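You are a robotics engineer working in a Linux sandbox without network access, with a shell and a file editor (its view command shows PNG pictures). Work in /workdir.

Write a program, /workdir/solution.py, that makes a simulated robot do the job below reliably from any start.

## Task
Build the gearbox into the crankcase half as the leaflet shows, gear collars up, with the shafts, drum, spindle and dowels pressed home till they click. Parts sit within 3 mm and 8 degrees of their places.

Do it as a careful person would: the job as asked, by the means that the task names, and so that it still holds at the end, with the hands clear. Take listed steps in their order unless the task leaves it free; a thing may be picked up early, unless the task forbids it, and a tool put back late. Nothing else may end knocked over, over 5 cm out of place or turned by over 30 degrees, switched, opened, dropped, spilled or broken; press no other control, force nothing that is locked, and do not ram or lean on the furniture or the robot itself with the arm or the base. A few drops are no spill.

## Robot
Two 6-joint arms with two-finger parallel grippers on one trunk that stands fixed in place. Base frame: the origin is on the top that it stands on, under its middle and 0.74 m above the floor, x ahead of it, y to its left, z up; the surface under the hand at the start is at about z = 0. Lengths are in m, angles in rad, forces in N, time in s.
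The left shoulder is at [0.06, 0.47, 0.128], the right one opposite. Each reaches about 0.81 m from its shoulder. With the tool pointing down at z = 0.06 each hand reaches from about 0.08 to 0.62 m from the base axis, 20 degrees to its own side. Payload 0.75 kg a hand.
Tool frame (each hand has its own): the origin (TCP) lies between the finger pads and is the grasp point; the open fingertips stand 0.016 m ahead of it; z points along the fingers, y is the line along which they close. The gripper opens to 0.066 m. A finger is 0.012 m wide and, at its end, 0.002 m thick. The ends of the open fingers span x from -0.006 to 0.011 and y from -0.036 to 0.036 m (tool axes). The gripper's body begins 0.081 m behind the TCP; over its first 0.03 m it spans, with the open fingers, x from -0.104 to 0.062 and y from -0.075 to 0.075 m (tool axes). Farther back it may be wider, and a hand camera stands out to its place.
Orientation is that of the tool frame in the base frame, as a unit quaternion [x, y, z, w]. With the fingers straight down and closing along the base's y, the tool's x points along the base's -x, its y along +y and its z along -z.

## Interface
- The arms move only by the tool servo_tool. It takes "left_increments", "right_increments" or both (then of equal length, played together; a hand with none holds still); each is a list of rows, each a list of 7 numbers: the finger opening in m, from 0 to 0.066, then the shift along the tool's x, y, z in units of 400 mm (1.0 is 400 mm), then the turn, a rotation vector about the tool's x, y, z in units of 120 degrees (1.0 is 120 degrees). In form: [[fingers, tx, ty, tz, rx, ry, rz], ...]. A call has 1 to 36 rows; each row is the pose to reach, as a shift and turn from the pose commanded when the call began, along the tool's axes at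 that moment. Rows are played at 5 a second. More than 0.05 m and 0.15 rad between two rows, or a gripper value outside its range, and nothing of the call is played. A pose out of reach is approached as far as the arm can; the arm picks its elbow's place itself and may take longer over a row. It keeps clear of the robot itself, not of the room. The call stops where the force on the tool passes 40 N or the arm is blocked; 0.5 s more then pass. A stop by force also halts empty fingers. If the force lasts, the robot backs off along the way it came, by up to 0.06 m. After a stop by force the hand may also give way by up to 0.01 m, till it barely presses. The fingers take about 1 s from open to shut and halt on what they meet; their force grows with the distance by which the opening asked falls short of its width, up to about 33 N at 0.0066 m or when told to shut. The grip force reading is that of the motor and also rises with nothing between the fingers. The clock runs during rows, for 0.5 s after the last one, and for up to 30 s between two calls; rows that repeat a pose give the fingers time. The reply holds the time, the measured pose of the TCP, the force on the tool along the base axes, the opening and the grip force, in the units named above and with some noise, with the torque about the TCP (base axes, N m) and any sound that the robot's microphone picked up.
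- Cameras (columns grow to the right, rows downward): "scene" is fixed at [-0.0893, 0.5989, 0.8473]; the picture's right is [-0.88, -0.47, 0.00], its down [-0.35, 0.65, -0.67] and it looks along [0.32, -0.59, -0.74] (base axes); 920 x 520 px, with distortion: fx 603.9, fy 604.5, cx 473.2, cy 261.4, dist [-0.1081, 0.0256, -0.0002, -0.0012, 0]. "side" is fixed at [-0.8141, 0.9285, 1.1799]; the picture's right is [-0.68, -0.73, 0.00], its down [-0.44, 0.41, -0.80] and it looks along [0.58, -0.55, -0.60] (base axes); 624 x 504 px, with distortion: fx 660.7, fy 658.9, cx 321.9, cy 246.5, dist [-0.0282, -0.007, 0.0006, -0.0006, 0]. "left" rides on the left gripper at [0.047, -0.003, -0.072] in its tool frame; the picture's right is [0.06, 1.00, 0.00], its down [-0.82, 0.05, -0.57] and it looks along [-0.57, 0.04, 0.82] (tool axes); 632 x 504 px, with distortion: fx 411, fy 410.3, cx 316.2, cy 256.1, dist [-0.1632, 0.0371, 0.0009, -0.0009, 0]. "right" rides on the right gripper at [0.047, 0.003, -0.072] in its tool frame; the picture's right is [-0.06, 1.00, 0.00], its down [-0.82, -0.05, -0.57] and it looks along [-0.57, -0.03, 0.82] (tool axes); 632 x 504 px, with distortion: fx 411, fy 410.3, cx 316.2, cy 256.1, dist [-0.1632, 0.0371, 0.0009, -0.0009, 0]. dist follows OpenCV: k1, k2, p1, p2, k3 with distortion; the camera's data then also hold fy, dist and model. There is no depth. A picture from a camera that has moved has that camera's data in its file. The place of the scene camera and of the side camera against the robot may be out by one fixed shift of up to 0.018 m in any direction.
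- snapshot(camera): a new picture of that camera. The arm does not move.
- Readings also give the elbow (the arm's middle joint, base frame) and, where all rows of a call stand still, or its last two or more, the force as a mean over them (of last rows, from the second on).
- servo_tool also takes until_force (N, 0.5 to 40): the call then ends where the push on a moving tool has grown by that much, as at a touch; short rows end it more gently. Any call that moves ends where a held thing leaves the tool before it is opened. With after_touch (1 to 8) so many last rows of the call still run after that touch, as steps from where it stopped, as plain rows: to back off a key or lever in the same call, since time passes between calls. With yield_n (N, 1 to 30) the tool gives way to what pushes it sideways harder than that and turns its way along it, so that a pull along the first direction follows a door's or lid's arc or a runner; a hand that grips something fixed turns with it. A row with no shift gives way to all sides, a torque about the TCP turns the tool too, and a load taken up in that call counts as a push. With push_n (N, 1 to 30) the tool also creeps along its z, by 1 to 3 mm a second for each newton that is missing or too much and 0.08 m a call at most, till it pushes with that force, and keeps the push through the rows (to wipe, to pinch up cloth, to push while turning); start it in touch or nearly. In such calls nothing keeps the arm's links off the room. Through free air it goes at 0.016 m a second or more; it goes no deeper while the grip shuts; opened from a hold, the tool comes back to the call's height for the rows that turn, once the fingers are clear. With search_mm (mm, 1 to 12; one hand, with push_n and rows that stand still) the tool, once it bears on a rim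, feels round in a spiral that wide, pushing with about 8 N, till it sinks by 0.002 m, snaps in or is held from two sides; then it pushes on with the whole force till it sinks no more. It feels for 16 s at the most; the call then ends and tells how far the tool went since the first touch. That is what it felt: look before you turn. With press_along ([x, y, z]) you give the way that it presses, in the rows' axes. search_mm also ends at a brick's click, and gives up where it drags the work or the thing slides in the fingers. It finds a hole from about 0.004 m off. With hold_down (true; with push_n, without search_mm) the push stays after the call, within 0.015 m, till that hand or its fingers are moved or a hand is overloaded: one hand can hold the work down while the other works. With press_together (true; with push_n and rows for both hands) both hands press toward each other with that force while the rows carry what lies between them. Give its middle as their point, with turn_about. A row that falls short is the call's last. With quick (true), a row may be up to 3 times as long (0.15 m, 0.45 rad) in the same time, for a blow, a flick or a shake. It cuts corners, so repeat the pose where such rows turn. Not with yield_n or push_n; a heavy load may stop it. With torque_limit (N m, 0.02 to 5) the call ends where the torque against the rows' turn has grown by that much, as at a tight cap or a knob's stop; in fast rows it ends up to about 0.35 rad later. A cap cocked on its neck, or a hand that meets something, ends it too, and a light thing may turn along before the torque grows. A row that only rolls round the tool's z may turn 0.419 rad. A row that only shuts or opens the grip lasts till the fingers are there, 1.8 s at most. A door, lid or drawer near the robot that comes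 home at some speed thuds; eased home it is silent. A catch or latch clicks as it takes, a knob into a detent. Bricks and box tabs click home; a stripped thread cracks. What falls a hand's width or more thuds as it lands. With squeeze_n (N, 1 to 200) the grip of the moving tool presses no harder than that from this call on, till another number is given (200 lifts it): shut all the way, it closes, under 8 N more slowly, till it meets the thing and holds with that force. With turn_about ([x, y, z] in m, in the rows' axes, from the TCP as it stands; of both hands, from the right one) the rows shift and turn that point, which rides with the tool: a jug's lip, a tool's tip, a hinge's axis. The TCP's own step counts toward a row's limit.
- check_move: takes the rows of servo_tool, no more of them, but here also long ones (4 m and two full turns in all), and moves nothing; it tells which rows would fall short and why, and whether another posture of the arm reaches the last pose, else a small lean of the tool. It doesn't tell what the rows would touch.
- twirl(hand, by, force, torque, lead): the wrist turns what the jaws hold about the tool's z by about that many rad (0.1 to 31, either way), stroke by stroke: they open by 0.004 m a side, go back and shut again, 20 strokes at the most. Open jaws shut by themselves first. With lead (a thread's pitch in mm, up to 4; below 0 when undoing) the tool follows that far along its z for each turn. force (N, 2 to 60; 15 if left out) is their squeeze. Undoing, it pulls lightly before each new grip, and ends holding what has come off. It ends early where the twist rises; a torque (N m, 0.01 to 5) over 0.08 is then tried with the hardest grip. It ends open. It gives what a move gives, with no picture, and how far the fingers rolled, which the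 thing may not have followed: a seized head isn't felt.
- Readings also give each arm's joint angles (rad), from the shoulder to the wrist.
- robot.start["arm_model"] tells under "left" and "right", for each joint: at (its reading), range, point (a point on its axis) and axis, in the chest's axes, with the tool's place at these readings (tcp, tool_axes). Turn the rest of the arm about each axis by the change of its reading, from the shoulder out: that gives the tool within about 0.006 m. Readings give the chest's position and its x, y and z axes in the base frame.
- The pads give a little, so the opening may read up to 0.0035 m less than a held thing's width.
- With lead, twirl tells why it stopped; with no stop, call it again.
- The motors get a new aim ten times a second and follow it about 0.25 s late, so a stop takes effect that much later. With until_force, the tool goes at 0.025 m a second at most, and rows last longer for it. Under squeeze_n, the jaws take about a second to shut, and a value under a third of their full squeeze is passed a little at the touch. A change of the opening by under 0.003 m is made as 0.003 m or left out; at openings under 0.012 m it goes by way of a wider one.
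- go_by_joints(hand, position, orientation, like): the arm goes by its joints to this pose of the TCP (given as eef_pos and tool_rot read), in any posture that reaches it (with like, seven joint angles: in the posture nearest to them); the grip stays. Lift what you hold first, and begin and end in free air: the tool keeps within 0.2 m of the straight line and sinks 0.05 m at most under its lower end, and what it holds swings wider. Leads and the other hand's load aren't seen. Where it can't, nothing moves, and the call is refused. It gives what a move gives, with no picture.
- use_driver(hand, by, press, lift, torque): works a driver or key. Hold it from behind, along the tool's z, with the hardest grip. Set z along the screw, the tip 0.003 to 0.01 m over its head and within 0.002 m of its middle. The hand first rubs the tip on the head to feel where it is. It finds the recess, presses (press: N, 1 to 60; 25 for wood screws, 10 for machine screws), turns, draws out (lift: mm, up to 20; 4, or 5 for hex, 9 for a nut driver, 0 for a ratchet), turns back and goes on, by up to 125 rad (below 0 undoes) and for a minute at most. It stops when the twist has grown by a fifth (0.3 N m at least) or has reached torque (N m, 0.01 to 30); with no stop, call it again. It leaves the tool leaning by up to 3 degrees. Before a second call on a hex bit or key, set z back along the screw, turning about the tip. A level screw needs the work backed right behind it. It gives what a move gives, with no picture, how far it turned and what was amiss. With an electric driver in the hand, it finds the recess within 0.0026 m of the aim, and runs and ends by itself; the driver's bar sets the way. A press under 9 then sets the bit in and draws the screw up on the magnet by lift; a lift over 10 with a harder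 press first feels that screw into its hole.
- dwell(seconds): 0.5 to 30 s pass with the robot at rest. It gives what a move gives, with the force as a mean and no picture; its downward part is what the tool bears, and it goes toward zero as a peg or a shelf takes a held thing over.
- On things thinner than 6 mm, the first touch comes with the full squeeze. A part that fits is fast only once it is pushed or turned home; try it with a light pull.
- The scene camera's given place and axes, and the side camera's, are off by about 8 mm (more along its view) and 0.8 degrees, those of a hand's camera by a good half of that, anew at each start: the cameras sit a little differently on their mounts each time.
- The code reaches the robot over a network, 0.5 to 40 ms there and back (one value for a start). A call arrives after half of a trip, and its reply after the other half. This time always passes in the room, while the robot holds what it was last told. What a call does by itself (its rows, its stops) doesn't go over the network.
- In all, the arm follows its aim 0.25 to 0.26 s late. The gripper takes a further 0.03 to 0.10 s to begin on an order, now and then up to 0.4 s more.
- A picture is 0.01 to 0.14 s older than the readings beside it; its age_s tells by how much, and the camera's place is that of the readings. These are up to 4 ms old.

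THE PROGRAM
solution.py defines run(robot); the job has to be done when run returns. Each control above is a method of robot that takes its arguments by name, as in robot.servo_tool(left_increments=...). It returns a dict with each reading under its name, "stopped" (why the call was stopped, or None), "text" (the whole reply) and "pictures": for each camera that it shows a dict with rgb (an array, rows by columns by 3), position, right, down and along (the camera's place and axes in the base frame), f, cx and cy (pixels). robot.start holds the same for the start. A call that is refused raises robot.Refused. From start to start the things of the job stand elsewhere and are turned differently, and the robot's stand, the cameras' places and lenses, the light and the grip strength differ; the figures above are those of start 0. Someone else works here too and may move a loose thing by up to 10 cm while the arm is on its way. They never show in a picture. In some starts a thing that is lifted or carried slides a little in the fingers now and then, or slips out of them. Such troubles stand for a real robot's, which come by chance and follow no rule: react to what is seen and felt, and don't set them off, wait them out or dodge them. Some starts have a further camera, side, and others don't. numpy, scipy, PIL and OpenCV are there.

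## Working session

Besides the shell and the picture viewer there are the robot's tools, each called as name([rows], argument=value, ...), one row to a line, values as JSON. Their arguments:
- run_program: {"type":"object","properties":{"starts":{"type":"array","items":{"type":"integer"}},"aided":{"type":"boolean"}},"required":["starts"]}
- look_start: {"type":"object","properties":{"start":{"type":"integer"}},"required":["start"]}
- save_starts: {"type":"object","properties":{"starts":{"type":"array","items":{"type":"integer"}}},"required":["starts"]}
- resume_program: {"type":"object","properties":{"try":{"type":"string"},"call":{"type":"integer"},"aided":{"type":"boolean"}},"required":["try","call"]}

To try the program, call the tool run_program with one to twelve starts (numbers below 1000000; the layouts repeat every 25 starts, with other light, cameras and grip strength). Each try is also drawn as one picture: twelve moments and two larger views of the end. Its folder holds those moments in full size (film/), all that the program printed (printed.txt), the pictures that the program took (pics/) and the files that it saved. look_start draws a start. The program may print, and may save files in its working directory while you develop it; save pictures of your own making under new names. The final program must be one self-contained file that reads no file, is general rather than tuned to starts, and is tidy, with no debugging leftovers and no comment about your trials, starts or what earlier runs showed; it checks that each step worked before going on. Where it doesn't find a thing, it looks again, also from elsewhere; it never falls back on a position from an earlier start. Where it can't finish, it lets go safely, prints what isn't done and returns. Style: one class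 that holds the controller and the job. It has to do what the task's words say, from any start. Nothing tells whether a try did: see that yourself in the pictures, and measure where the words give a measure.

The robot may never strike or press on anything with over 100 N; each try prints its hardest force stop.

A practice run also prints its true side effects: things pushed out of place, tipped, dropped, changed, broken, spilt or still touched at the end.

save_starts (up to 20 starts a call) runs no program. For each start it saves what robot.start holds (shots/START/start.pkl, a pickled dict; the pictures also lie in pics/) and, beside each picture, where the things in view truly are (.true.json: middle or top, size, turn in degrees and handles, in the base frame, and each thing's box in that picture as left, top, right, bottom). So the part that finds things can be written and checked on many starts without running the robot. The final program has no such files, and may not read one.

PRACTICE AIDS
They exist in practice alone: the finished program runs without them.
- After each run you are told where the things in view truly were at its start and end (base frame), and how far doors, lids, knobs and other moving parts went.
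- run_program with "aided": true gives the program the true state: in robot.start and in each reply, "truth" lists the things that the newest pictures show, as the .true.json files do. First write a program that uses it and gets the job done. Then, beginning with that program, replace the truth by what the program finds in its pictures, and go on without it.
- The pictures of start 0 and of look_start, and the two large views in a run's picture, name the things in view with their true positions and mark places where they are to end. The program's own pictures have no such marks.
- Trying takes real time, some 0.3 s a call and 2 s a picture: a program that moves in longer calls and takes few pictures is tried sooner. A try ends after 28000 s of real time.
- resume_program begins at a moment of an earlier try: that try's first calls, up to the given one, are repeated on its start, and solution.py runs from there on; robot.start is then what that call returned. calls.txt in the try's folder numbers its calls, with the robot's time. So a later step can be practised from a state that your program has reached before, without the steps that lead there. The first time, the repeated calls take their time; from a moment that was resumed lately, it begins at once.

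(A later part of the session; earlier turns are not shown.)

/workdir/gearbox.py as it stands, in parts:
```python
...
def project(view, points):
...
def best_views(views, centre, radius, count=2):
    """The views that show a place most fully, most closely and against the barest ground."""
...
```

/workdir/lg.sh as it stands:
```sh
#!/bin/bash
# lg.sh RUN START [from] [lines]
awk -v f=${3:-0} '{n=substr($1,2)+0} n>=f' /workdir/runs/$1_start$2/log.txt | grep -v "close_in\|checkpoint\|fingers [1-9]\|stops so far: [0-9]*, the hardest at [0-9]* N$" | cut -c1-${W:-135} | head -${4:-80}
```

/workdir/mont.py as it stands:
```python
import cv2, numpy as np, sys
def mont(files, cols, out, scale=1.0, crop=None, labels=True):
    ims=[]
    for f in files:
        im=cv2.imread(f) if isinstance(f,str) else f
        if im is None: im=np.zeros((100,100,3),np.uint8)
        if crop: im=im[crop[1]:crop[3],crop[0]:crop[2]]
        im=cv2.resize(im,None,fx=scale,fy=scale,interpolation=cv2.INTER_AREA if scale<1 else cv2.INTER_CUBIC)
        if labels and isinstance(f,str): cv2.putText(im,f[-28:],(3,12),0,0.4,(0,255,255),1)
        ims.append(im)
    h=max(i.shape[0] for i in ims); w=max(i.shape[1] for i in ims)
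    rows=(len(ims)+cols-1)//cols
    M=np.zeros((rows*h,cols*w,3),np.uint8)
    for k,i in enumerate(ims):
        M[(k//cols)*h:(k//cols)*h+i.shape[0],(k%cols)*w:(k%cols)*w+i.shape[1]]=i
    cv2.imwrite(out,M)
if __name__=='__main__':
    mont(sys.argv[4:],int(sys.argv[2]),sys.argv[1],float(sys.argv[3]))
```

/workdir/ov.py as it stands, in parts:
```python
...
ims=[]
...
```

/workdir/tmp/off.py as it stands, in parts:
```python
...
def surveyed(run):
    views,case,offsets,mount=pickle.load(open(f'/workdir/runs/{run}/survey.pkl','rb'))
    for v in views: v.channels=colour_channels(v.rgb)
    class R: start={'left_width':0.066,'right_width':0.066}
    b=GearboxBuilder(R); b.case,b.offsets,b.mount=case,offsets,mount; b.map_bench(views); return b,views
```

```bash
cd /workdir && sed -n 1400,1790p gearbox.py
```

```text
        strange = cv2.blur(np.float32(self.filled & ~widened(relief(known) > 0, 22)), (8, 8))[::8, ::8] > 0.4
        self.clutter = [Record(pose=np.eye(4), solids=[disc(11, 0, 40, x, y) for x, y, _ in GRID[::8, ::8][strange]])] * bool(strange.any())

    def take_stock(self, views):
        """Notes the parts that these views show in the racks or lying loose; gives the spots where something lies."""
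        for index, rack in self.racks.items():
            for name, score, pose in self.slot_fits(views, RACKS[index], rack.pose):
                self.note({name: (score, pose)})
        shares, on_rack = chart(views, 3.5 + self.ground), widened(self.ground > PLATE_TOP + 4, 5)
        seen = shares[BENCH:].any(0)
        clear, bare = ~widened(~seen, 14), shares[BENCH] + shares[RED] * self.on_plate(GRID, 3) + shares[BROWN] * on_rack
        self.filled, self.unchecked = self.filled & (bare < 0.5), self.unchecked & ~clear
        self.finds = [find for find in self.finds if find.centre[2] > 20 or bare[cells_near(find.centre, 12)].mean() < 0.9]
        self.share_out()
        fixed = widened(relief([*self.fixtures[:1], Record(pose=self.case, solids=CASE[1:]), *self.fixtures[2:]]) > 0, 5)
        density = cv2.GaussianBlur(np.float32((1 - bare) * (seen & ~fixed)), (0, 0), 3)
        peaks = (density == cv2.dilate(density, np.ones((11, 11)))) & (density > 0.27) & clear & WORK_AREA
        loose = [part for part in self.parts if not part.built and (part.pose is None or part.pose[2, 2] < 0.7 or part.pose[2, 3] < 3)]
        spots = []
        for spot in GRID[peaks][np.argsort(-density[peaks])]:
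            names = {part.name for part in loose if part.fallen or not on_rack[cells_of(spot)]}
            if names and all(np.linalg.norm(spot - other) > 16 for other in spots):
                spots.append(spot)
                self.note(self.identify(views, spot, sorted(names)))
        self.share_out()
        return spots

    def survey(self, views):
        """Maps the bench from the views given and from a round of views from above."""
        self.fixtures.append(Record(pose=np.eye(4), solids=[block((100, 0), (700, 0), 900, 0, 115)]))
        self.fixtures.append(Record(pose=self.case @ shift(170, 0) @ turn(Y * 25 * DEG), solids=[block((0, 0), (250, 0), 500, 0, 320)]))
        views = views + [view for view in (self.look_down(*place) for place in SURVEY) if view]
        del self.fixtures[1:]
        self.map_bench(views)

    def map_bench(self, views):
        shares = chart(views, 3.5 + PLATE_TOP * self.on_plate(GRID))
        self.find_surroundings(shares)
        self.find_racks(views)
        self.filled, self.unchecked = shares[BENCH:].any(0) & (shares[BENCH] < 0.35) & WORK_AREA, WORK_AREA
        for spot in self.take_stock(views):
            if all(np.linalg.norm((find.centre - spot)[:2]) > 30 for find in self.finds):
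                self.unchecked = self.unchecked | cells_near(spot, 25)

    def search(self, missing, near):
        """Looks over the unchecked places, those near a point first, and then anew over the whole bench."""
        views = []
        for distance, self.least_score in ((250, 0.85), (290, 0.78), (220, 0.7)):
            while missing():
                self.unchecked = self.unchecked & (relief(self.fixtures[:1] + self.fixtures[2:]) == 0)
                interest = cv2.GaussianBlur(np.float32(self.unchecked), (0, 0), 14)
                interest *= self.unchecked / (1 + (np.linalg.norm(GRID - near, axis=-1) / 200) ** 2)
                if interest.max() < 0.004:
                    break
                place = GRID[np.unravel_index(interest.argmax(), interest.shape)]
                self.unchecked = self.unchecked & ~cells_near(place, 35)
                view = self.look_down(*place[:2], distance)
                if view:
                    views = views[-3:] + [view]
                    self.find_racks(views)
                    self.take_stock([view])
            if not missing():
                return True
            self.unchecked, self.mistakes = WORK_AREA, self.mistakes[-1:]
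        return False

    # ------------------------------------------------------------ handling

    def forget(self, part, mistaken=False):
        """Gives up a part's place, so that it is looked for around there."""
        self.finds = [other.find for other in self.parts if other is not part and any(find is other.find for find in self.finds)]
        self.mistakes += [(part.name, carry(part.pose, part.model.middle))] * mistaken
        self.last_seen = carry(part.pose, part.model.middle) * [1, 1, 0]
        part.built = part.ends_known = False
        self.unchecked = self.unchecked | (cells_near(self.last_seen, 130) & WORK_AREA)
        self.share_out()

    def refit_resting(self, view, part, reach):
        """Measures anew where a part rests; gives how far off that was, or inf if it isn't there."""
        shape, before = part.model, part.pose
        freedom = np.r_[self.resting_freedom(shape, before, reach), freedoms(before, np.eye(4), (0, 0, 1.0), (0, 0, 0))]
        pose, found = fit_part([view], shape, before, freedom)
        if found < 0.25:
            return np.inf
        part.pose = pose
        part.find.readings = {part.name: (2.0, pose)}
        return np.linalg.norm(carry(pose, shape.middle) - carry(before, shape.middle))

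    def refit_held(self, view, part):
        """Measures anew how a part sits in the fingers, and looks farther along the pads if it has slid."""
        before, pads = view.tool @ inverse(part.first_grip), view.tool @ shift(z=10)
        pose, found = fit_part([view], part.model, before, freedoms(before, pads, (1.2, 0.4, 1.2), (0.5, 3, 0.5)))
        best = found
        slides = np.arange(-40, 17, 8) if part.model.height > 50 else (0,)
        for slide in slides if found < 0.87 * part.clarity else ():
            start = view.tool @ inverse(part.grip) @ shift(z=slide)
            other, share = fit_part([view], part.model, start, freedoms(start, pads, (4.5, 0.1, 4.5), (0.1, 12, 0.1)))
            merit = share - 0.04 - 0.02 * np.sqrt(np.linalg.norm(carry(other @ inverse(before), pads[:3, 3]) - pads[:3, 3]))
            if merit > max(best, 0.2):
                best, pose, found, part.first_grip = merit, other, share, inverse(other) @ view.tool
        part.clarity = found
        if found > 0.22:
            part.grip = inverse(pose) @ view.tool
        return found > 0.22

    def drift(self, view, place):
        """How far a place in the case lies, by this picture, from where the calibration has it."""
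        assembly = Record(body=[(*solid[:6], 24, solid[7]) for solid in CASE if solid[5] > 0 and 24 < solid[7] != 54], profiles=list(CASE_RINGS), bore=0)
        for part in self.parts:
            if part.built:
                x, y, z = carry(inverse(self.case), part.pose[:3, 3])
                assembly.body += [disc(radius, bottom + z, top + z, x, y) for *_, radius, bottom, top in part.solids if radius]
                assembly.profiles += [(line + (x, y), top + z, top + z) for line, bottom, top in part.model.profiles if bottom == top]
        hidden = finger_mask(view).astype(np.uint8)
        for points in self.held.model.corners if self.held else ():
            hull = project(view, carry(view.tool @ inverse(self.held.grip), points * [1.15, 1.15, 1]))
            cv2.fillConvexPoly(hidden, cv2.convexHull(hull.astype(np.int32)), 1)
        view = Record(**{**vars(view), "edges": np.where(hidden, 0, edge_field(view)), "hidden": hidden > 0})
        chance = 2.2 / np.sqrt(len(visible_edges(view, assembly, self.case, 1.0)[0]) + 1)
        for reach, enough in ((1.5, 0.27), (4.0, 0.2)):
            pose, found = fit_part([view], assembly, self.case, freedoms(self.case, shift(*place), (reach, reach, 0.7 * reach), (0.25,) * 3))
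            if found > enough + chance:
                return carry(pose @ inverse(self.case), place) - place
        return np.zeros(3)

    def pick(self, part, plan):
        """Takes a part and lifts it clear; tells whether it is in the fingers."""
        hand, pads, guided = plan.hand, Z * 10, self.in_case(part.model, part.pose)
        stance, lined_up = inverse(part.pose) @ plan.stance, inverse(part.pose) @ plan.pose
        self.make_way(hand)
        self.opening[hand] = plan.opening if guided else max(plan.opening, 50)
        self.mishaps.append((hand, plan.stance))
        if not self.travel(hand, shift(z=42) @ plan.stance):
            return False
        view = self.look(hand)
        if guided:
            part.pose = shift(*self.drift(view, part.pose[:3, 3])) @ part.pose
        moved = self.refit_resting(view, part, 1.0 if guided else 3.5)
        if moved < np.inf or guided:
            self.opening[hand] = min(self.opening[hand], plan.opening + 14)
            self.glide(hand, shift(z=17) @ part.pose @ stance)
            moved = self.refit_resting(self.look(hand), part, 1.0 if guided else 1.5)
        self.set_fingers(hand, plan.opening)
        if (moved < 4 or guided) and not self.close_in(hand, pads, carry(part.pose @ stance, pads) - Z * plan.sink, 0.7, 1.2):
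            self.set_fingers(hand, 0)
        if not -4 < self.width(hand) - plan.width < 2:
            self.set_fingers(hand, plan.opening)
            self.glide(hand, shift(z=40) @ self.tool(hand))
            if moved == np.inf or not guided:
                self.forget(part, mistaken=True)
            return False
        self.mishaps.pop()
        part.pose = part.pose @ lined_up
        x, _, z = carry(inverse(part.pose @ plan.grip) @ self.tool(hand), pads) - pads
        part.grip = part.first_grip = plan.grip @ shift(x, 0, z)
        part.hand, part.width, part.clarity = hand, self.width(hand), 0.7
        self.held, self.finds = part, [find for find in self.finds if find is not part.find]
        self.glide(hand, shift(z=25) @ self.tool(hand), 6)
        self.refit_held(self.look(hand), part)
        return True

    def let_go(self, part, pose):
        """Opens the fingers on a part that is to end at this pose, and draws them off it."""
        hand = part.hand
        self.set_fingers(hand, min(66, part.width + 8))
        part.pose, self.held = pose, None
        self.glide(hand, shift(z=22) @ self.tool(hand))

    def rise(self, hand, height):
        """Raises the fingertips to a height, if they are below it."""
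        lowest = carry(self.tool(hand), hand_skin(self.width(hand)))[:, 2].min()
        if lowest < height - 2:
            self.glide(hand, within_reach(hand, shift(z=height - lowest) @ self.tool(hand)), 16)

    def lay_down(self, part, pose):
        """Sets the held part down where it rests at this pose."""
        hand, middle = part.hand, part.model.middle
        self.travel(hand, shift(z=25) @ pose @ part.grip)
        self.refit_held(self.look(hand), part)
        self.glide(hand, shift(z=14) @ pose @ part.grip, 5)
        point, place = carry(inverse(part.grip), middle), carry(pose, middle)
        self.touch_down(hand, point, place + Z * max(0.0, RACK_TOP - pose[2, 3]) * (part.model.kind == "shaft"))
        self.lower(hand, point, place[2] - 0.5, 3)
        self.lean_on(hand, point, 0)
        self.let_go(part, pose)
        self.rise(hand, pose[2, 3] + part.model.height + 30)
        self.remember(part, pose)

    def feel_in(self, part, foot, mouth):
        """Leans on the held part, harder and harder, until it sinks into an opening; tells whether it did."""
        least, forces = ENTRY[part.model.kind]
        place = carry(self.tool(part.hand), foot)
        for force in forces + forces[-1:] * 3:
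            before, place = place, self.lean_on(part.hand, foot, force)
            if np.hypot(*(place - mouth)[:2]) > 7 or self.reading["stopped"]:
                break
            if place[2] < mouth[2] - least:
                return True
            if force == forces[-1] and place[2] > before[2] - 0.4:
                break
        return False

    def ease_down(self, part, foot, bottom):
        """Lowers a part that has entered, swinging a fork till its prongs clear the collar; gives how much too high it stays."""
        hand = part.hand
        for swing in (0, 2, -4, 6, -8, 10, -12) if part.model.kind == "fork" else (0,):
            if swing:
                pivot = shift(*carry(self.tool(hand), foot))
                self.glide(hand, shift(z=1.5) @ pivot @ turn(Z * swing * DEG) @ inverse(pivot) @ self.tool(hand), 3, touching=True)
            excess = self.lower(hand, foot, bottom, ENTRY[part.model.kind][1][1]) - bottom
            self.lean_on(hand, foot, 0)
            if excess < 2.2:
                break
        return max(0.0, excess)

    def hover(self, part, pose):
        """Holds a part at a pose, as the camera confirms it; gives the last picture."""
        for _ in range(3):
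            self.glide(part.hand, pose @ part.grip, 5)
            view = self.look(part.hand)
            seen = self.refit_held(view, part)
            miss = twist_of(inverse(pose) @ view.tool @ inverse(part.grip))
            if seen and np.linalg.norm(miss[:3]) < 5 and np.linalg.norm(miss[3:]) < 2.5 * DEG:
                break
            pose = shift(z=3) @ pose
        return view

    def insert(self, part, goal):
        """Brings the held part over its place and feels it in; gives the pose that it is to end in, or None."""
        hand, release, limit = part.hand, None, 0.0
        for _ in range(12):
            if release is None or self.release_cost(part, part, goal, release) > limit:
                cost, release = self.best_release(part, part, goal)
                if cost > 90:
                    break
                mouth, misses, limit = shift(z=goal.entry - release[2, 3]) @ release, [], cost + 10
                if not self.travel(hand, shift(z=35) @ mouth @ part.grip):
                    break
                self.refit_held(self.look(hand), part)
            view = self.hover(part, shift(z=15) @ mouth)
            foot, place = inverse(part.grip)[:3, 3], mouth[:3, 3] + self.drift(view, mouth[:3, 3])
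            aim = place + likeliest_offset(misses, unit(place - view.camera[:3, 3]))
            misses.append(self.touch_down(hand, foot, aim) - place)
            if self.feel_in(part, foot, place):
                part.drop = self.ease_down(part, foot, place[2] + release[2, 3] - goal.entry) + release[2, 3] - goal.pose[2, 3]
                if part.drop < 5 or part.model.kind not in ("shaft", "drum"):
                    return shift(z=goal.pose[2, 3] - release[2, 3]) @ release
            self.glide(hand, shift(z=place[2] + 22 - self.lean_on(hand, foot, 0)[2]) @ self.tool(hand), 6)
        return None

    def bear_down(self, hand, point):
        """Presses down with a point of the tool, harder and harder, until there is a click; tells whether there was."""
        start, clicked = carry(self.tool(hand), point), False
        for force in (6, 12, 17, 21, 25):
            travel = self.lean_on(hand, point, force) - start
            clicked = "heard: snap" in self.reading["text"]
            if (clicked or self.reading["stopped"] or self.reading[hand + "_wrist_force"][2] > 31
                    or np.hypot(travel[0], travel[1]) > 5 or travel[2] < -10):
                break
        self.lean_on(hand, point, 0)
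        return clicked

    def press_home(self, part):
        """Presses on a part's top with the shut fingertips; tells whether it clicked, and whether it was there at all."""
        top, tip = carry(part.pose, Z * (part.model.height + 2)), np.array([2.5, 0, 16])
        stances = [(hand, shift(*top) @ pointing_down(heading * DEG, lean * DEG) @ shift(*-tip))
                   for lean in (0, 8, -8, 15, -15, 25) for heading in range(0, 360, 15) for hand in SIDE]
        hand, stance = min(stances, key=lambda option: self.stance_cost(*option, (0,), 30, part) + 2 * (option[0] != part.hand))
        self.make_way(hand)
        self.opening[hand], touched = 0, False
        for _ in range(3):
            self.travel(hand, shift(z=20) @ stance)
            aim = top + self.drift(self.look(hand), top)
            self.touch_down(hand, tip, aim)
            touched = touched or self.lean_on(hand, tip, 4)[2] > aim[2] - 5
            clicked = self.bear_down(hand, tip)
            bore = carry(self.tool(hand), tip) - aim
            self.rise(hand, top[2] + 30)
            if clicked or np.hypot(bore[0], bore[1]) < 2.5 and abs(bore[2]) < 4:
                break
        self.rise(hand, 145)
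        return clicked, touched

    def find_on_post(self, view, part):
        """Where a picture shows a part, at its place or hung up above it; None if it doesn't."""
        seat, fits = shift(*self.drift(view, part.pose[:3, 3])) @ part.pose, []
        for height in np.arange(0, part.drop + 5, 3):
            pose = shift(z=height) @ seat
            fits.append(fit_part([view], part.model, pose, freedoms(pose, pose, (0.3, 0.3, 0.8), (0.5 + height / 3,) * 2 + (3,))))
            if fits[0][1] > 0.4:
                break
        pose, found = max(fits[0], *((pose, found - 0.08) for pose, found in fits), key=lambda fit: fit[1])
        return part.pose @ inverse(seat) @ pose if found > 0.22 else None

    # ------------------------------------------------------------ the job

    def put_back(self, part):
        """Sets the held part down where it came from or, if that was in the case, on a free place."""
        places = [part.pose]
        if self.in_case(part.model, part.pose):
            rest = levelled(part.model, part.pose)
            places = [shift(*place) @ turn(Z * angle * DEG) @ rest for place in self.free_places(part.pose)[:10]
                      for angle in range(0, 360, 30)]
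        self.lay_down(part, min(places, key=lambda pose: self.stance_cost(part.hand, pose @ part.grip, (part.width + 8,), 40, part)))

    def secure(self, part, view, felt_in):
        """Makes sure that a part which has left the fingers at its place is home, or else notes where it is."""
        seat, pressed, seen = part.pose, part.model.kind in PRESSED, view and self.find_on_post(view, part)
        self.rise(part.hand, 145)
        if seen is None and not (felt_in and pressed):
            view = self.look_down(*seat[:2, 3], 260)
            seen = view and self.find_on_post(view, part)
        if seen is None and felt_in and (pressed or part.drop < 2.5):
            seen = seat
        if seen is not None and pressed:
            part.built, touched = self.press_home(part)
            seen = (end_for_end(part.model, seat) if part.model.kind == "dowel" else seat) if touched else None
        elif seen is not None:
            part.built = seen[2, 3] < seat[2, 3] + 2.5
        if not part.built and seen is None:
            self.forget(part)
        elif not part.built:
            part.ends_known = True
            self.remember(part, seen)

    def deliver(self, part, goal):
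        """Brings the held part to its goal in the case."""
        hand, seat = part.hand, self.insert(part, goal)
        if seat is None:
            self.put_back(part)
            return
        part.built = part.model.kind in ("shaft", "drum") and self.bear_down(hand, inverse(part.grip)[:3, 3])
        self.let_go(part, seat)
        if not part.built:
            self.secure(part, self.look(hand), felt_in=True)
        self.rise(hand, 145)

    def recover(self):
        """Sees where a part that has slipped from the fingers is, or where to look for it."""
        part, self.held = self.held, None
        hand, tool, seat = part.hand, self.tool(part.hand), self.case @ part.stage.seat
        part.pose, part.fallen = tool @ inverse(part.grip), True
        self.rise(hand, 145)
        if np.linalg.norm((part.pose - seat)[:2, 3]) < 20:
            part.pose, part.drop = seat, (part.stage.entry - seat[2, 3]) * (part.model.kind not in PRESSED)
            self.secure(part, None, felt_in=False)
        else:
            self.forget(part)

    def build_in(self, part):
        """Does one stage of the leaflet; tells whether it is done."""
        for _ in range(14):
            if part.built or not self.search(lambda: part.pose is None, self.last_seen):
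                break
            plan = self.plan_stage(part)
            try:
                if plan.cost == np.inf:
                    self.forget(part, mistaken=True)
                elif not self.pick(part, plan):
                    continue
                elif plan.goal.entry is None:
                    self.lay_down(part, plan.goal.pose)
                else:
                    self.deliver(part, plan.goal)
            except InterruptedError:
                self.recover()
        return part.built

    def run(self):
        try:
            self.survey(self.calibrate())
            self.search(lambda: any(part.pose is None for part in self.parts), self.case[:3, 3] * [1, 1, 0])
            for part in self.parts:
                if not self.build_in(part):
                    break
        except (self.robot.Refused, ValueError) as trouble:
            print("Stopped:", trouble)
            with suppress(InterruptedError):
                if self.held:
                    self.put_back(self.held)
            self.held = None
        for hand in SIDE:
            self.park(hand)
        missing = [part.name for part in self.parts if not part.built]
        print("Not built in: " + ", ".join(missing) if missing else "The gearbox is built.")


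def run(robot):
    GearboxBuilder(robot).run()
```

```bash
cd /workdir && cat tmp/off.py tmp/t4.py tmp/t12.py tmp/t13.py; cat harness.py; cat ed.py; cat sh.sh; ls runs/04*/survey.pkl
```

```text
import sys,pickle,glob,time; sys.path.insert(0,'/workdir')
from gearbox import *
import numpy as np; np.set_printoptions(precision=1,suppress=True,linewidth=170)
def hl(T):
    h=np.arctan2(-T[0,1],T[1,1]); return round(h/DEG),round(np.arctan2(T[0,2]*np.cos(h)+T[1,2]*np.sin(h),-T[2,2])/DEG)
def offline(ck):
    k,n,st=pickle.load(open('/workdir/runs/'+ck,'rb')); b=GearboxBuilder.__new__(GearboxBuilder); b.__dict__.update(st)
    for p in b.parts: p.model=MODELS[p.name]; p.solids=p.model.solids
    return b
def surveyed(run):
    views,case,offsets,mount=pickle.load(open(f'/workdir/runs/{run}/survey.pkl','rb'))
    for v in views: v.channels=colour_channels(v.rgb)
    class R: start={'left_width':0.066,'right_width':0.066}
    b=GearboxBuilder(R); b.case,b.offsets,b.mount=case,offsets,mount; b.map_bench(views); return b,views
from tmp.off import *
for run in sys.argv[1:]:
    t=time.time(); b,views=surveyed(run)
    L=b.fixtures[3]; 
    print(run,'leaflet',L.pose[:2,3],'w %.0f'%(2*L.solids[0][4]),'missing',[p.name for p in b.parts if p.pose is None],'low',[(p.name[:12],round(float(p.find.readings[p.name][0]),2)) for p in b.parts if p.find and p.find.readings[p.name][0]<1.2],
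      'spare',[(max(f.readings,key=lambda k:f.readings[k][0])[:10],round(float(f.score),2),f.centre[:2].round().tolist()) for f in b.finds if not any(f is p.find for p in b.parts)],'%.0fs'%(time.time()-t),flush=True)
# cheapest pick of each part: now / once the earlier parts stand in the case
from tmp.off import *
def cheapest(b,p):
    return min((b.pick_cost(p,k) for pose in b.either_end(p,p.pose) for k in b.picks(p,pose)),default=np.inf)
for run in sys.argv[1:]:
    t=time.time(); b,views=surveyed(run); out=[]
    for i,p in enumerate(b.parts):
        if p.pose is None: out.append(f'{i}:NONE'); continue
        local=carry(inverse(b.case),p.pose[:3,3])
        if np.hypot(*local[:2])>200 and p.model.kind not in('dowel','drum'): continue
        now=cheapest(b,p); n=len(b.fixtures); b.fixtures+=[Record(pose=b.case@o.stage.seat,solids=o.solids) for o in b.parts[:i]]
        later=cheapest(b,p); del b.fixtures[n:]
        if later>7: out.append(f'{i}{p.model.kind}{local[:2].round()} {now:.0f}/{later:.0f}')
    print(run,'case',b.case[:2,3].round(),*out,'%.0fs'%(time.time()-t),flush=True)
from tmp.off import *
import os
def cached(run):
    f=f'tmp/sv_{run}.pkl'
    if not os.path.exists(f):
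        b,_=surveyed(run); pickle.dump({k:v for k,v in b.__dict__.items() if k!='robot'},open(f,'wb'))
    b=GearboxBuilder.__new__(GearboxBuilder); b.__dict__.update(pickle.load(open(f,'rb')))
    for p in b.parts: p.model=MODELS[p.name]; p.solids=p.model.solids
    return b
if __name__=='__main__':
  for run,i in (('043_start114',18),('043_start116',17),('022_start22',17)):
    b=cached(run); p=b.parts[i]; L=inverse(b.case)@p.pose
    print(run,'foot',L[:3,3],'head',carry(L,Z*24),'gap of part',b.gaps(carry(p.pose,p.model.skin),p))
    res=[]
    for pose in b.either_end(p,p.pose):
        for k in b.picks(p,pose):
            T=k.pose@k.grip; g=b.gaps(carry(T,hand_skin(k.width,k.opening)),p); g2=b.gaps(carry(T,hand_skin(k.width+3)),p)
            res.append((round(float(g[1:].min()),1),round(float(g2[1:].min()),1),k.hand,hl(T),k.width,round(joint_margin(b.joints_for(k.hand,shift(z=40)@T)),2)))
    for r in sorted(res,reverse=True)[:8]: print('  ',r)
"""Dev only: logging proxy, checkpoints."""
import pickle, time, os, re, traceback, numpy as np
np.set_printoptions(precision=1, suppress=True, linewidth=170)
class Proxy:
    def __init__(s, robot, n0=0):
        s._r=robot; s.start=robot.start; s.Refused=robot.Refused; s.n=n0; s.f=open('log.txt','w'); s.t0=time.time(); s.truth=robot.start.get('truth'); s.spent={}
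    def log(s,*a):
        print('[%d %.0fs]'%(s.n,time.time()-s.t0),*a,file=s.f,flush=True)
    def __getattr__(s,name):
        fn=getattr(s._r,name)
        def call(**kw):
            t=time.time(); r=fn(**kw); s.n+=1; s.spent[name]=s.spent.get(name,0)+time.time()-t
            if r.get('truth') is not None: s.truth=r['truth']
            if name!='snapshot':
                extra=[l for l in r['text'].split('\n') if not re.match(r'(t:|left_|right_|chest |left joints allow|right joints allow)',l) and l.strip()]
                if extra or r.get('stopped'): s.log('   <%s>'%name,r.get('stopped'),'|',' / '.join(extra)[:300])
            return r
        return call
def state(b): return {k:v for k,v in b.__dict__.items() if k not in('robot','reading')}
"""Dev: small editing helpers."""
class Ed:
    def __init__(s,f='/workdir/gearbox.py'): s.f=f; s.s=open(f).read()
    def rep(s,a,b,n=1):
        assert s.s.count(a)>=1,'missing: '+a
        assert n==0 or s.s.count(a)==1,'ambiguous: '+a
        s.s=s.s.replace(a,b)
    def between(s,a,b,new):
        i=s.s.index(a); j=s.s.index(b,i) if b else len(s.s); s.s=s.s[:i]+new+s.s[j:]
    def save(s): compile(s.s,s.f,'exec'); open(s.f,'w').write(s.s)
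#!/bin/bash
# sh.sh RUN START [from] [lines]: short log
W=${W:-150} /workdir/lg.sh $1 $2 ${3:-0} 100000 | grep -v "lean \|drift\|TAP\|lower \|snap$" | sed 's/the commanded pose is now.*//; s/^\[\([0-9]*\) [0-9]*s\] */\1 /' | head -${4:-80}
runs/040_start100/survey.pkl
runs/040_start101/survey.pkl
runs/040_start102/survey.pkl
runs/040_start103/survey.pkl
runs/040_start104/survey.pkl
runs/040_start105/survey.pkl
runs/041_start106/survey.pkl
runs/041_start107/survey.pkl
runs/041_start108/survey.pkl
runs/041_start109/survey.pkl
runs/042_start106/survey.pkl
runs/042_start107/survey.pkl
runs/042_start108/survey.pkl
runs/042_start109/survey.pkl
runs/042_start113/survey.pkl
runs/042_start115/survey.pkl
runs/043_start110/survey.pkl
runs/043_start111/survey.pkl
runs/043_start112/survey.pkl
runs/043_start114/survey.pkl
runs/043_start116/survey.pkl
runs/043_start134/survey.pkl
```

```bash
cd /workdir && cat > tmp/t4v9.py <<'E'
import sys,importlib.util
sp=importlib.util.spec_from_file_location('gearbox','/workdir/tmp/gearbox_v9.py'); m=importlib.util.module_from_spec(sp); sys.modules['gearbox']=m; sp.loader.exec_module(m)
exec(open('/workdir/tmp/t4.py').read())
E
R="040_start100 042_start106 042_start113 040_start102 043_start112 043_start134"
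(OMP_NUM_THREADS=1 timeout 550 python -m tmp.t4 $R > tmp/d1.txt 2>&1 &) ; OMP_NUM_THREADS=1 timeout 550 python -m tmp.t4v9 $R > tmp/d2.txt 2>&1; sleep 20; cat tmp/d1.txt; echo; cat tmp/d2.txt
```

```text
040_start100 leaflet [518.9 -59.9] w 428 missing ['shift drum'] low [('kick pinion', 1.18)] spare [] 13s
042_start106 leaflet [509.8  24.2] w 432 missing ['kick pinion'] low [('countershaft', 1.1), ('small mainsh', 0.89), ('medium mains', 0.89), ('shift fork', 1.06), ('shift drum', 1.14), ('case dowel', 1.2), ('case dowel', 1.18)] spare [('case dowel', 0.86, [255.0, 9.0])] 14s
042_start113 leaflet [582.6 -57.8] w 428 missing ['thrust washer', 'oil strainer'] low [('large mainsh', 1.18), ('thrust washe', 0.85), ('kick pinion', 1.08), ('case dowel', 1.2)] spare [] 20s
040_start102 leaflet [579.   -1.8] w 432 missing [] low [('small mainsh', 1.2), ('medium mains', 1.17), ('kick pinion', 1.11)] spare [] 15s
043_start112 leaflet [ 514.9 -103.2] w 430 missing [] low [('shift fork', 1.15), ('kick pinion', 1.18), ('case dowel', 1.16)] spare [] 17s
043_start134 leaflet [528.5   2.1] w 428 missing [] low [('medium mains', 1.19), ('shift drum', 1.18), ('case dowel', 1.11)] spare [] 14s

040_start100 leaflet [518.9 -59.9] w 428 missing ['shift drum'] low [('kick pinion', 1.17)] spare [] 13s
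042_start106 leaflet [509.8  24.2] w 432 missing ['kick pinion'] low [('countershaft', 1.09), ('small mainsh', 0.91), ('medium mains', 0.9), ('shift fork', 1.07), ('shift drum', 1.05), ('oil strainer', 1.13)] spare [] 14s
042_start113 leaflet [582.6 -57.8] w 428 missing ['thrust washer', 'oil strainer'] low [('large mainsh', 1.17), ('thrust washe', 0.85), ('kick pinion', 1.08)] spare [] 19s
040_start102 leaflet [579.   -1.8] w 432 missing [] low [('small mainsh', 1.2), ('kick pinion', 1.11)] spare [] 15s
043_start112 leaflet [ 514.9 -103.2] w 430 missing [] low [('shift fork', 1.17), ('kick pinion', 1.18)] spare [] 16s
043_start134 leaflet [528.5   2.1] w 428 missing [] low [('medium mains', 1.19), ('shift drum', 1.05)] spare [] 14s
```

```bash
cd /workdir && cat > tmp/t16.py <<'E'
from tmp.off import *
for run in sys.argv[1:]:
    b,views=surveyed(run)
    print(run,[(p.find.centre.round().tolist(),round(float(p.find.readings[p.name][0]),2)) for p in b.parts[17:] if p.find], 'spare',[(max(f.readings,key=lambda k:f.readings[k][0])[:10],round(float(f.score),2),f.centre[:2].round().tolist()) for f in b.finds if not any(f is p.find for p in b.parts)],flush=True)
E
sed 's/t4.py/t16.py/' tmp/t4v9.py > tmp/t16v9.py
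R="040_start100 040_start101 040_start102 040_start103 040_start104 040_start105 042_start107 042_start108 042_start109 042_start115 043_start110 043_start111 043_start114 043_start116"
(OMP_NUM_THREADS=1 timeout 550 python -m tmp.t16 $R > tmp/d1.txt 2>&1 &) ; OMP_NUM_THREADS=1 timeout 550 python -m tmp.t16v9 $R > tmp/d2.txt 2>&1; sleep 20; cat tmp/d1.txt; echo; cat tmp/d2.txt
```

```text
040_start100 [([272.0, -477.0, 5.0], 1.32), ([136.0, 18.0, 5.0], 1.39)] spare []
040_start101 [([200.0, -114.0, 5.0], 1.42), ([541.0, 59.0, 5.0], 1.17)] spare []
040_start102 [([532.0, 157.0, 5.0], 1.41), ([675.0, -272.0, 5.0], 1.26)] spare []
040_start103 [([600.0, -349.0, 5.0], 1.27), ([508.0, 44.0, 5.0], 1.23)] spare []
040_start104 [([306.0, -452.0, 5.0], 1.28), ([523.0, -52.0, 5.0], 1.3)] spare []
040_start105 [([324.0, -304.0, 5.0], 1.38), ([189.0, 19.0, 5.0], 0.92)] spare []
042_start107 [([280.0, -372.0, 5.0], 1.45), ([231.0, 46.0, 5.0], 1.16)] spare []
042_start108 [([276.0, -245.0, 5.0], 1.22), ([524.0, -27.0, 5.0], 1.37)] spare []
042_start109 [([208.0, -329.0, 5.0], 1.28), ([95.0, -219.0, 5.0], 1.23)] spare []
042_start115 [([332.0, -169.0, 5.0], 1.44), ([536.0, 26.0, 5.0], 1.14)] spare []
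043_start110 [([590.0, -386.0, 5.0], 1.41), ([302.0, 78.0, 13.0], 1.17)] spare []
043_start111 [([258.0, -246.0, 5.0], 1.42), ([282.0, -360.0, 5.0], 1.13)] spare []
043_start114 [([315.0, -433.0, 5.0], 1.26), ([444.0, -13.0, 4.0], 1.14)] spare []
043_start116 [([485.0, 13.0, 13.0], 1.34), ([173.0, -25.0, 5.0], 1.16)] spare []

040_start100 [([136.0, 18.0, 5.0], 1.36), ([272.0, -477.0, 5.0], 1.37)] spare []
040_start101 [([200.0, -114.0, 5.0], 1.29), ([541.0, 59.0, 5.0], 1.39)] spare []
040_start102 [([675.0, -272.0, 5.0], 1.34), ([532.0, 157.0, 5.0], 1.31)] spare []
040_start103 [([600.0, -349.0, 5.0], 1.38), ([508.0, 44.0, 5.0], 1.36)] spare []
040_start104 [([306.0, -452.0, 5.0], 1.29), ([523.0, -52.0, 5.0], 1.25)] spare []
040_start105 [([190.0, 19.0, 5.0], 0.95), ([324.0, -304.0, 5.0], 1.23)] spare []
042_start107 [([280.0, -372.0, 5.0], 1.42), ([231.0, 46.0, 5.0], 1.23)] spare []
042_start108 [([524.0, -27.0, 5.0], 1.41), ([276.0, -245.0, 5.0], 1.35)] spare []
042_start109 [([208.0, -329.0, 5.0], 1.32), ([95.0, -219.0, 5.0], 1.26)] spare []
042_start115 [([332.0, -169.0, 5.0], 1.4), ([536.0, 26.0, 5.0], 1.08)] spare []
043_start110 [([590.0, -386.0, 5.0], 1.55), ([302.0, 79.0, 13.0], 1.16)] spare []
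043_start111 [([257.0, -246.0, 5.0], 1.35), ([282.0, -359.0, 5.0], 1.24)] spare []
043_start114 [([315.0, -432.0, 5.0], 1.3), ([444.0, -13.0, 4.0], 1.2)] spare []
043_start116 [([173.0, -23.0, 5.0], 1.11), ([485.0, 13.0, 14.0], 1.38)] spare []
```

```bash
cd /workdir && grep -h "plan case dowel\|STAGE 1[78]" runs/040_start102/log.txt; cat runs/040_start102/printed.txt | tail -3; ./sh.sh 043 134 1150 150 | cut -c1-150
```

```text
Not built in: shift fork, large mainshaft gear, smallest countershaft gear, thrust washer, thrust washer, kick spindle, shift drum, kick pinion, oil strainer, case dowel, case dowel
1153 fingers 0 -> 8.4 tool moved [1.4 0.1 0.1]
1155 held moved [-0.  -0.3  0.3] rot [-0.1  0.2  0. ] tilt 90.1 found 0.65  w 8.4
1157 held moved [2.3 3.9 0.4] rot [ 0.  11.5  0. ] tilt 11.6 found 0.66  w 8.4
1159 held moved [ 1.1  1.9 -1. ] rot [-0.   5.5 -0. ] tilt 5.1 found 0.72  w 8.4
1161 held moved [0.3 0.8 0.1] rot [0.1 2.2 0. ] tilt 2.1 found 0.68  w 8.4
1174 held moved [-0.3 -0.5 -0.5] rot [ 0.1 -1.2  0. ] tilt 1.0 found 0.64  w 8.4
1189 seat moved [-0.1  0.1 -0. ] rot [ 0.  -0.  -0.1] tilt 0.0 found 0.59  drop 5.8 -> up -0.0
1228 plan case dowel [277.   73.6  56.9] axis [-0. -0. -1.] cost 19.1 left (70, -60) to [200.  88.   5.] 15s
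1231 rest moved [0. 0. 0.] rot [0. 0. 0.] tilt 180.0 found 0.20  MISSING
1233 rest moved [0. 0. 0.] rot [ 0. -0.  0.] tilt 180.0 found 0.18  MISSING
1241 fingers 0 -> 0.0 tool moved [ 0.1  0.2 -0.7]
1243 FORGET case dowel
1245 look_down 278.0 72.0 250 left missing ['case dowel']
1247 look_down 378.0 44.0 250 left missing ['case dowel']
1249 look_down 206.0 140.0 250 left missing ['case dowel']
1252 look_down 270.0 -88.0 250 right missing ['case dowel']
1255 look_down 264.0 452.0 250 left missing ['case dowel']
1257 look_down 626.0 478.0 250 left missing ['case dowel']
1259 look_down 30.0 334.0 250 left missing ['case dowel']
1262 look_down 34.0 -338.0 250 right missing ['case dowel']
1266 look_down 716.0 284.0 250 left missing ['case dowel']
1271 look_down 718.0 -312.0 250 right missing ['case dowel']
1273 look_down 324.0 -34.0 250 right missing ['case dowel']
1275 look_down 434.0 -30.0 250 right missing ['case dowel']
1279 look_down 554.0 526.0 250 left missing ['case dowel']
1281 look_down 290.0 532.0 250 left missing ['case dowel']
1285 look_down 702.0 -222.0 250 right missing ['case dowel']
1289 look_down 8.0 112.0 250 left missing ['case dowel']
1292 look_down 522.0 -532.0 250 right missing ['case dowel']
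1295 look_down 278.0 72.0 290 left missing ['case dowel']
1298 look_down 222.0 -48.0 290 right missing ['case dowel']
1301 look_down 182.0 168.0 290 left missing ['case dowel']
1301 plan case dowel [ 366.2 -153.6    4.9] axis [ 0.9  0.3 -0. ] cost 10.8 right (19, 50) to [277.   73.6  44.9] 5s
1304 rest moved [0. 0. 0.] rot [ 0. -0. -0.] tilt 90.0 found 0.03  MISSING
1306 FORGET case dowel
1308 look_down 366.0 -154.0 250 right missing ['case dowel']
1310 look_down 462.0 -194.0 250 right missing ['case dowel']
1312 look_down 468.0 -34.0 250 right missing ['case dowel']
1314 look_down 526.0 -298.0 250 right missing ['case dowel']
1316 look_down 148.0 -212.0 250 right missing ['case dowel']
1318 look_down 240.0 -452.0 250 right missing ['case dowel']
1320 look_down 594.0 -400.0 250 right missing ['case dowel']
1323 look_down 62.0 -294.0 250 right missing ['case dowel']
1326 look_down 684.0 -256.0 250 right missing ['case dowel']
1330 look_down 504.0 74.0 250 left missing ['case dowel']
1333 look_down 140.0 -122.0 250 right missing ['case dowel']
1336 look_down 60.0 214.0 250 left missing ['case dowel']
1339 look_down 594.0 -500.0 250 right missing ['case dowel']
1343 look_down 640.0 272.0 250 left missing ['case dowel']
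1347 look_down 32.0 -192.0 250 right missing ['case dowel']
1350 look_down 386.0 404.0 250 left missing ['case dowel']
1352 look_down 28.0 108.0 250 left missing ['case dowel']
1354 look_down 232.0 450.0 250 left missing ['case dowel']
1356 look_down 520.0 482.0 250 left missing ['case dowel']
1359 look_down 126.0 304.0 250 left missing ['case dowel']
1361 look_down 642.0 480.0 250 left missing ['case dowel']
1364 look_down 128.0 -368.0 250 right missing ['case dowel']
1367 look_down 726.0 -466.0 250 right missing ['case dowel']
1369 look_down 724.0 -342.0 250 right missing ['case dowel']
1373 look_down 16.0 348.0 250 left missing ['case dowel']
1376 look_down 732.0 286.0 250 left missing ['case dowel']
1378 look_down 724.0 518.0 250 left missing ['case dowel']
1382 look_down 280.0 -240.0 250 right missing ['case dowel']
1385 look_down 316.0 446.0 250 left missing ['case dowel']
1388 look_down 202.0 -530.0 250 right missing ['case dowel']
1391 look_down 238.0 280.0 250 left missing ['case dowel']
1394 look_down 60.0 -18.0 250 right missing ['case dowel']
1396 look_down 366.0 -154.0 290 right missing ['case dowel']
1398 look_down 308.0 -38.0 290 right missing ['case dowel']
1400 look_down 482.0 -142.0 290 right missing ['case dowel']
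1402 look_down 176.0 -94.0 290 right missing ['case dowel']
1405 look_down 378.0 94.0 290 left missing ['case dowel']
1408 look_down 238.0 -390.0 290 right missing ['case dowel']
1410 look_down 576.0 -244.0 290 right missing ['case dowel']
1412 look_down 108.0 -316.0 290 right missing ['case dowel']
1415 look_down 148.0 134.0 290 left missing ['case dowel']
1417 look_down 492.0 112.0 290 left missing ['case dowel']
1420 look_down 646.0 -396.0 290 right missing ['case dowel']
1422 look_down 38.0 -88.0 290 right missing ['case dowel']
1425 look_down 582.0 266.0 290 left missing ['case dowel']
1427 look_down 186.0 260.0 290 left missing ['case dowel']
1429 look_down 424.0 450.0 290 left missing ['case dowel']
1432 look_down 240.0 -508.0 290 right missing ['case dowel']
1435 look_down 222.0 484.0 290 left missing ['case dowel']
1437 look_down 700.0 380.0 290 left missing ['case dowel']
1439 look_down 40.0 156.0 290 left missing ['case dowel']
1441 look_down 152.0 370.0 290 left missing ['case dowel']
1444 look_down 716.0 -506.0 290 right missing ['case dowel']
1447 look_down 60.0 34.0 290 left missing ['case dowel']
1450 look_down 702.0 500.0 290 left missing ['case dowel']
1453 look_down 134.0 -202.0 290 right missing ['case dowel']
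1455 look_down 12.0 -348.0 290 right missing ['case dowel']
1457 look_down 526.0 -530.0 290 right missing ['case dowel']
1459 look_down 652.0 -294.0 290 right missing ['case dowel']
1462 look_down 36.0 284.0 290 left missing ['case dowel']
1465 look_down 732.0 226.0 290 left missing ['case dowel']
1468 look_down 366.0 -154.0 220 right missing ['case dowel']
1470 look_down 280.0 -94.0 220 right missing ['case dowel']
1472 look_down 358.0 -278.0 220 right missing ['case dowel']
1474 look_down 340.0 12.0 220 right missing ['case dowel']
1474 plan case dowel [ 263.4 -159.6    4.9] axis [-0.9  0.5  0. ] cost 9.7 right (152, 50) to [277.   73.6  44.9] 5s
1477 rest moved [0. 0. 0.] rot [ 0.  0. -0.] tilt 90.0 found 0.01  MISSING
1479 FORGET case dowel
1481 look_down 264.0 -160.0 250 right missing ['case dowel']
1483 look_down 146.0 -154.0 250 right missing ['case dowel']
1485 look_down 46.0 -138.0 250 right missing ['case dowel']
1487 look_down 188.0 -384.0 250 right missing ['case dowel']
1489 look_down 346.0 -396.0 250 right missing ['case dowel']
1492 look_down 128.0 88.0 250 left missing ['case dowel']
1494 look_down 458.0 136.0 250 left missing ['case dowel']
1498 look_down 626.0 -266.0 250 right missing ['case dowel']
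1500 look_down 168.0 -256.0 250 right missing ['case dowel']
1503 look_down 104.0 214.0 250 left missing ['case dowel']
1506 look_down 564.0 -440.0 250 right missing ['case dowel']
1509 look_down 66.0 -40.0 250 right missing ['case dowel']
1511 look_down 48.0 -344.0 250 right missing ['case dowel']
1514 look_down 186.0 304.0 250 left missing ['case dowel']
1516 look_down 612.0 266.0 250 left missing ['case dowel']
1520 look_down 666.0 -496.0 250 right missing ['case dowel']
1522 look_down 296.0 -44.0 250 right missing ['case dowel']
1526 look_down 404.0 448.0 250 left missing ['case dowel']
1528 look_down 512.0 22.0 250 left missing ['case dowel']
1530 look_down 216.0 478.0 250 left missing ['case dowel']
1533 look_down 36.0 334.0 250 left missing ['case dowel']
1535 look_down 416.0 6.0 250 left missing ['case dowel']
1537 look_down 710.0 278.0 250 left missing ['case dowel']
1539 look_down 306.0 318.0 250 left missing ['case dowel']
1541 look_down 710.0 420.0 250 left missing ['case dowel']
1543 look_down 28.0 74.0 250 left missing ['case dowel']
1547 look_down 726.0 -276.0 250 right missing ['case dowel']
1551 look_down 712.0 514.0 250 left missing ['case dowel']
1554 look_down 522.0 -124.0 250 right missing ['case dowel']
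1557 look_down 348.0 242.0 250 left missing ['case dowel']
1561 look_down 722.0 -364.0 250 right missing ['case dowel']
1565 look_down 322.0 480.0 250 left missing ['case dowel']
1568 look_down 268.0 -250.0 250 right missing ['case dowel']
1570 look_down 602.0 -530.0 250 right missing ['case dowel']
1572 look_down 156.0 -528.0 250 right missing ['case dowel']
1575 look_down 168.0 -6.0 250 left missing ['case dowel']
1577 look_down 154.0 398.0 250 left missing ['case dowel']
1580 look_down 264.0 -160.0 290 right missing ['case dowel']
1582 look_down 134.0 -152.0 290 right missing ['case dowel']
1584 look_down 330.0 10.0 290 right missing ['case dowel']
1586 look_down 328.0 -336.0 290 right missing ['case dowel']
1589 look_down 294.0 136.0 290 left missing ['case dowel']
1592 look_down 162.0 -48.0 290 right missing ['case dowel']
1594 look_down 310.0 -474.0 290 right missing ['case dowel']
1597 look_down 76.0 114.0 290 left missing ['case dowel']
1600 look_down 614.0 -262.0 290 right missing ['case dowel']
1602 look_down 448.0 -22.0 290 right missing ['case dowel']
```

```bash
cd /workdir && cat > tmp/t17.py <<'E'
from tmp.off import *
def crop(view,centre,r=60,scale=4):
    px=project(view,np.asarray(centre,float)).round().astype(int); pad=cv2.copyMakeBorder(view.rgb,200,200,200,200,0)
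    c=pad[px[1]+200-r:px[1]+200+r,px[0]+200-r:px[0]+200+r]
    return cv2.resize(c,None,fx=scale,fy=scale,interpolation=cv2.INTER_CUBIC)
if __name__=='__main__':
    run=sys.argv[1]; b,views=surveyed(run); ims=[]
    for c in sys.argv[2:]:
        c=np.array([*map(float,c.split(',')),5]); 
        for v in best_views(views,c,36,2): ims.append(crop(v,c,70,3))
    cv2.imwrite('tmp/m.png',np.hstack(ims)[...,::-1])
E
python -m tmp.t17 040_start102 675,-272 532,157; cat show.py ov.py; cat tmp/t8.py
```

```text
"""Dev: montage of saved views. usage: show.py run n n n..."""
import sys,glob,pickle
from gearbox import *
from mont import mont
def load(run,n):
    v=pickle.load(open(glob.glob(f'/workdir/runs/{run}*/v/{int(n):03d}.pkl')[0],'rb'))
    if v.rgb.ndim<3: v.rgb=cv2.imdecode(v.rgb,1)
    return v
def bright(v): return (255*(v.rgb[...,::-1]/255.)**.75).astype(np.uint8).copy()
def overlay(v,shape,poses,size=320,scale=1.5,text=''):
    pts=[project(v,carry(T,visible_edges(v,shape,T,1.)[0])) for T in poses]
    allp=np.concatenate(pts); c=(allp.min(0)+allp.max(0))/2 if len(allp) else np.array([316,200.])
    if len(allp): scale=min(4,size/(np.ptp(allp,axis=0).max()+30))
    M=np.array([[scale,0,size/2-c[0]*scale],[0,scale,size/2-c[1]*scale]]); im=cv2.warpAffine(bright(v),M,(size,size),flags=cv2.INTER_CUBIC)
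    for p,col in zip(pts[::-1],((0,255,0),(0,0,255),(255,0,0))):
        for q in p*scale+M[:,2]: cv2.circle(im,tuple((q*16).round().astype(int)),8,col,-1,cv2.LINE_AA,4)
    cv2.putText(im,text,(3,14),0,.45,(0,255,255),1); return im
def prep(v): v.channels=colour_channels(v.rgb); return v
if __name__=='__main__':
    ims=[]
    for n in sys.argv[2:]:
        v=load(sys.argv[1],n); im=bright(v); cv2.putText(im,f'{n} {v.tag}',(3,14),0,.5,(0,255,255),1); ims.append(im)
    mont(ims,3,'/workdir/tmp/m.png')
"""Dev: overlays (red expected, green fitted). usage: ov.py run n n n..."""
from show import *
ims=[]
for n in sys.argv[2:]:
    v=prep(load(sys.argv[1],n)); ims.append(overlay(v,MODELS[v.name],[v.expect,v.fitted],400,text=f'{n} {v.tag} {v.name}'))
mont(ims,4,'/workdir/tmp/m.png')
from tmp.off import *
from show import load,prep,overlay,mont
import gearbox,re,os
L=[]; _fit=gearbox.fit_part
def spy(views,shape,pose,fr): global N; N=len(visible_edges(views[0],shape,pose,1.0)[0]); r=_fit(views,shape,pose,fr); L.append(r[1]); return r
gearbox.fit_part=spy
for run in sys.argv[1:]:
  out=[]
  for l in open(f'runs/{run}/log.txt'):
    m=re.search(r'checkpoint (\d+)',l)
    if m: k=int(m.group(1)); b=offline(f'{run}/ck{k:02d}.pkl'); cnt=0
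    if 'plan ' in l: cnt=0
    if 'drift' in l:
        n=int(l[1:].split()[0]); f=f'runs/{run}/v/{n:03d}.pkl'
        if not os.path.exists(f) or cnt>=2: continue
        v=prep(load(run,n))
        if v.tag!='held': continue
        cnt+=1
        p=b.parts[k]; p.grip=inverse(v.fitted)@v.tool; b.held=p; place=carry(b.case,p.stage.seat[:3,3]*[1,1,0]+Z*p.stage.entry)
        del L[:]; d=b.drift(v,place); old=np.array(re.search(r'drift \[(.*?)\]',l).group(1).split(),float); out.append(L[0])
        if len(L)>1 or np.linalg.norm(d-old)>0.6: print(run[-3:],k,n,hl(v.tool),'new',d,np.round(np.array(L)*100),'old',old,l.split()[-1],N,flush=True)
  print(run,np.percentile(out,[0,10,50,90])*100)
```

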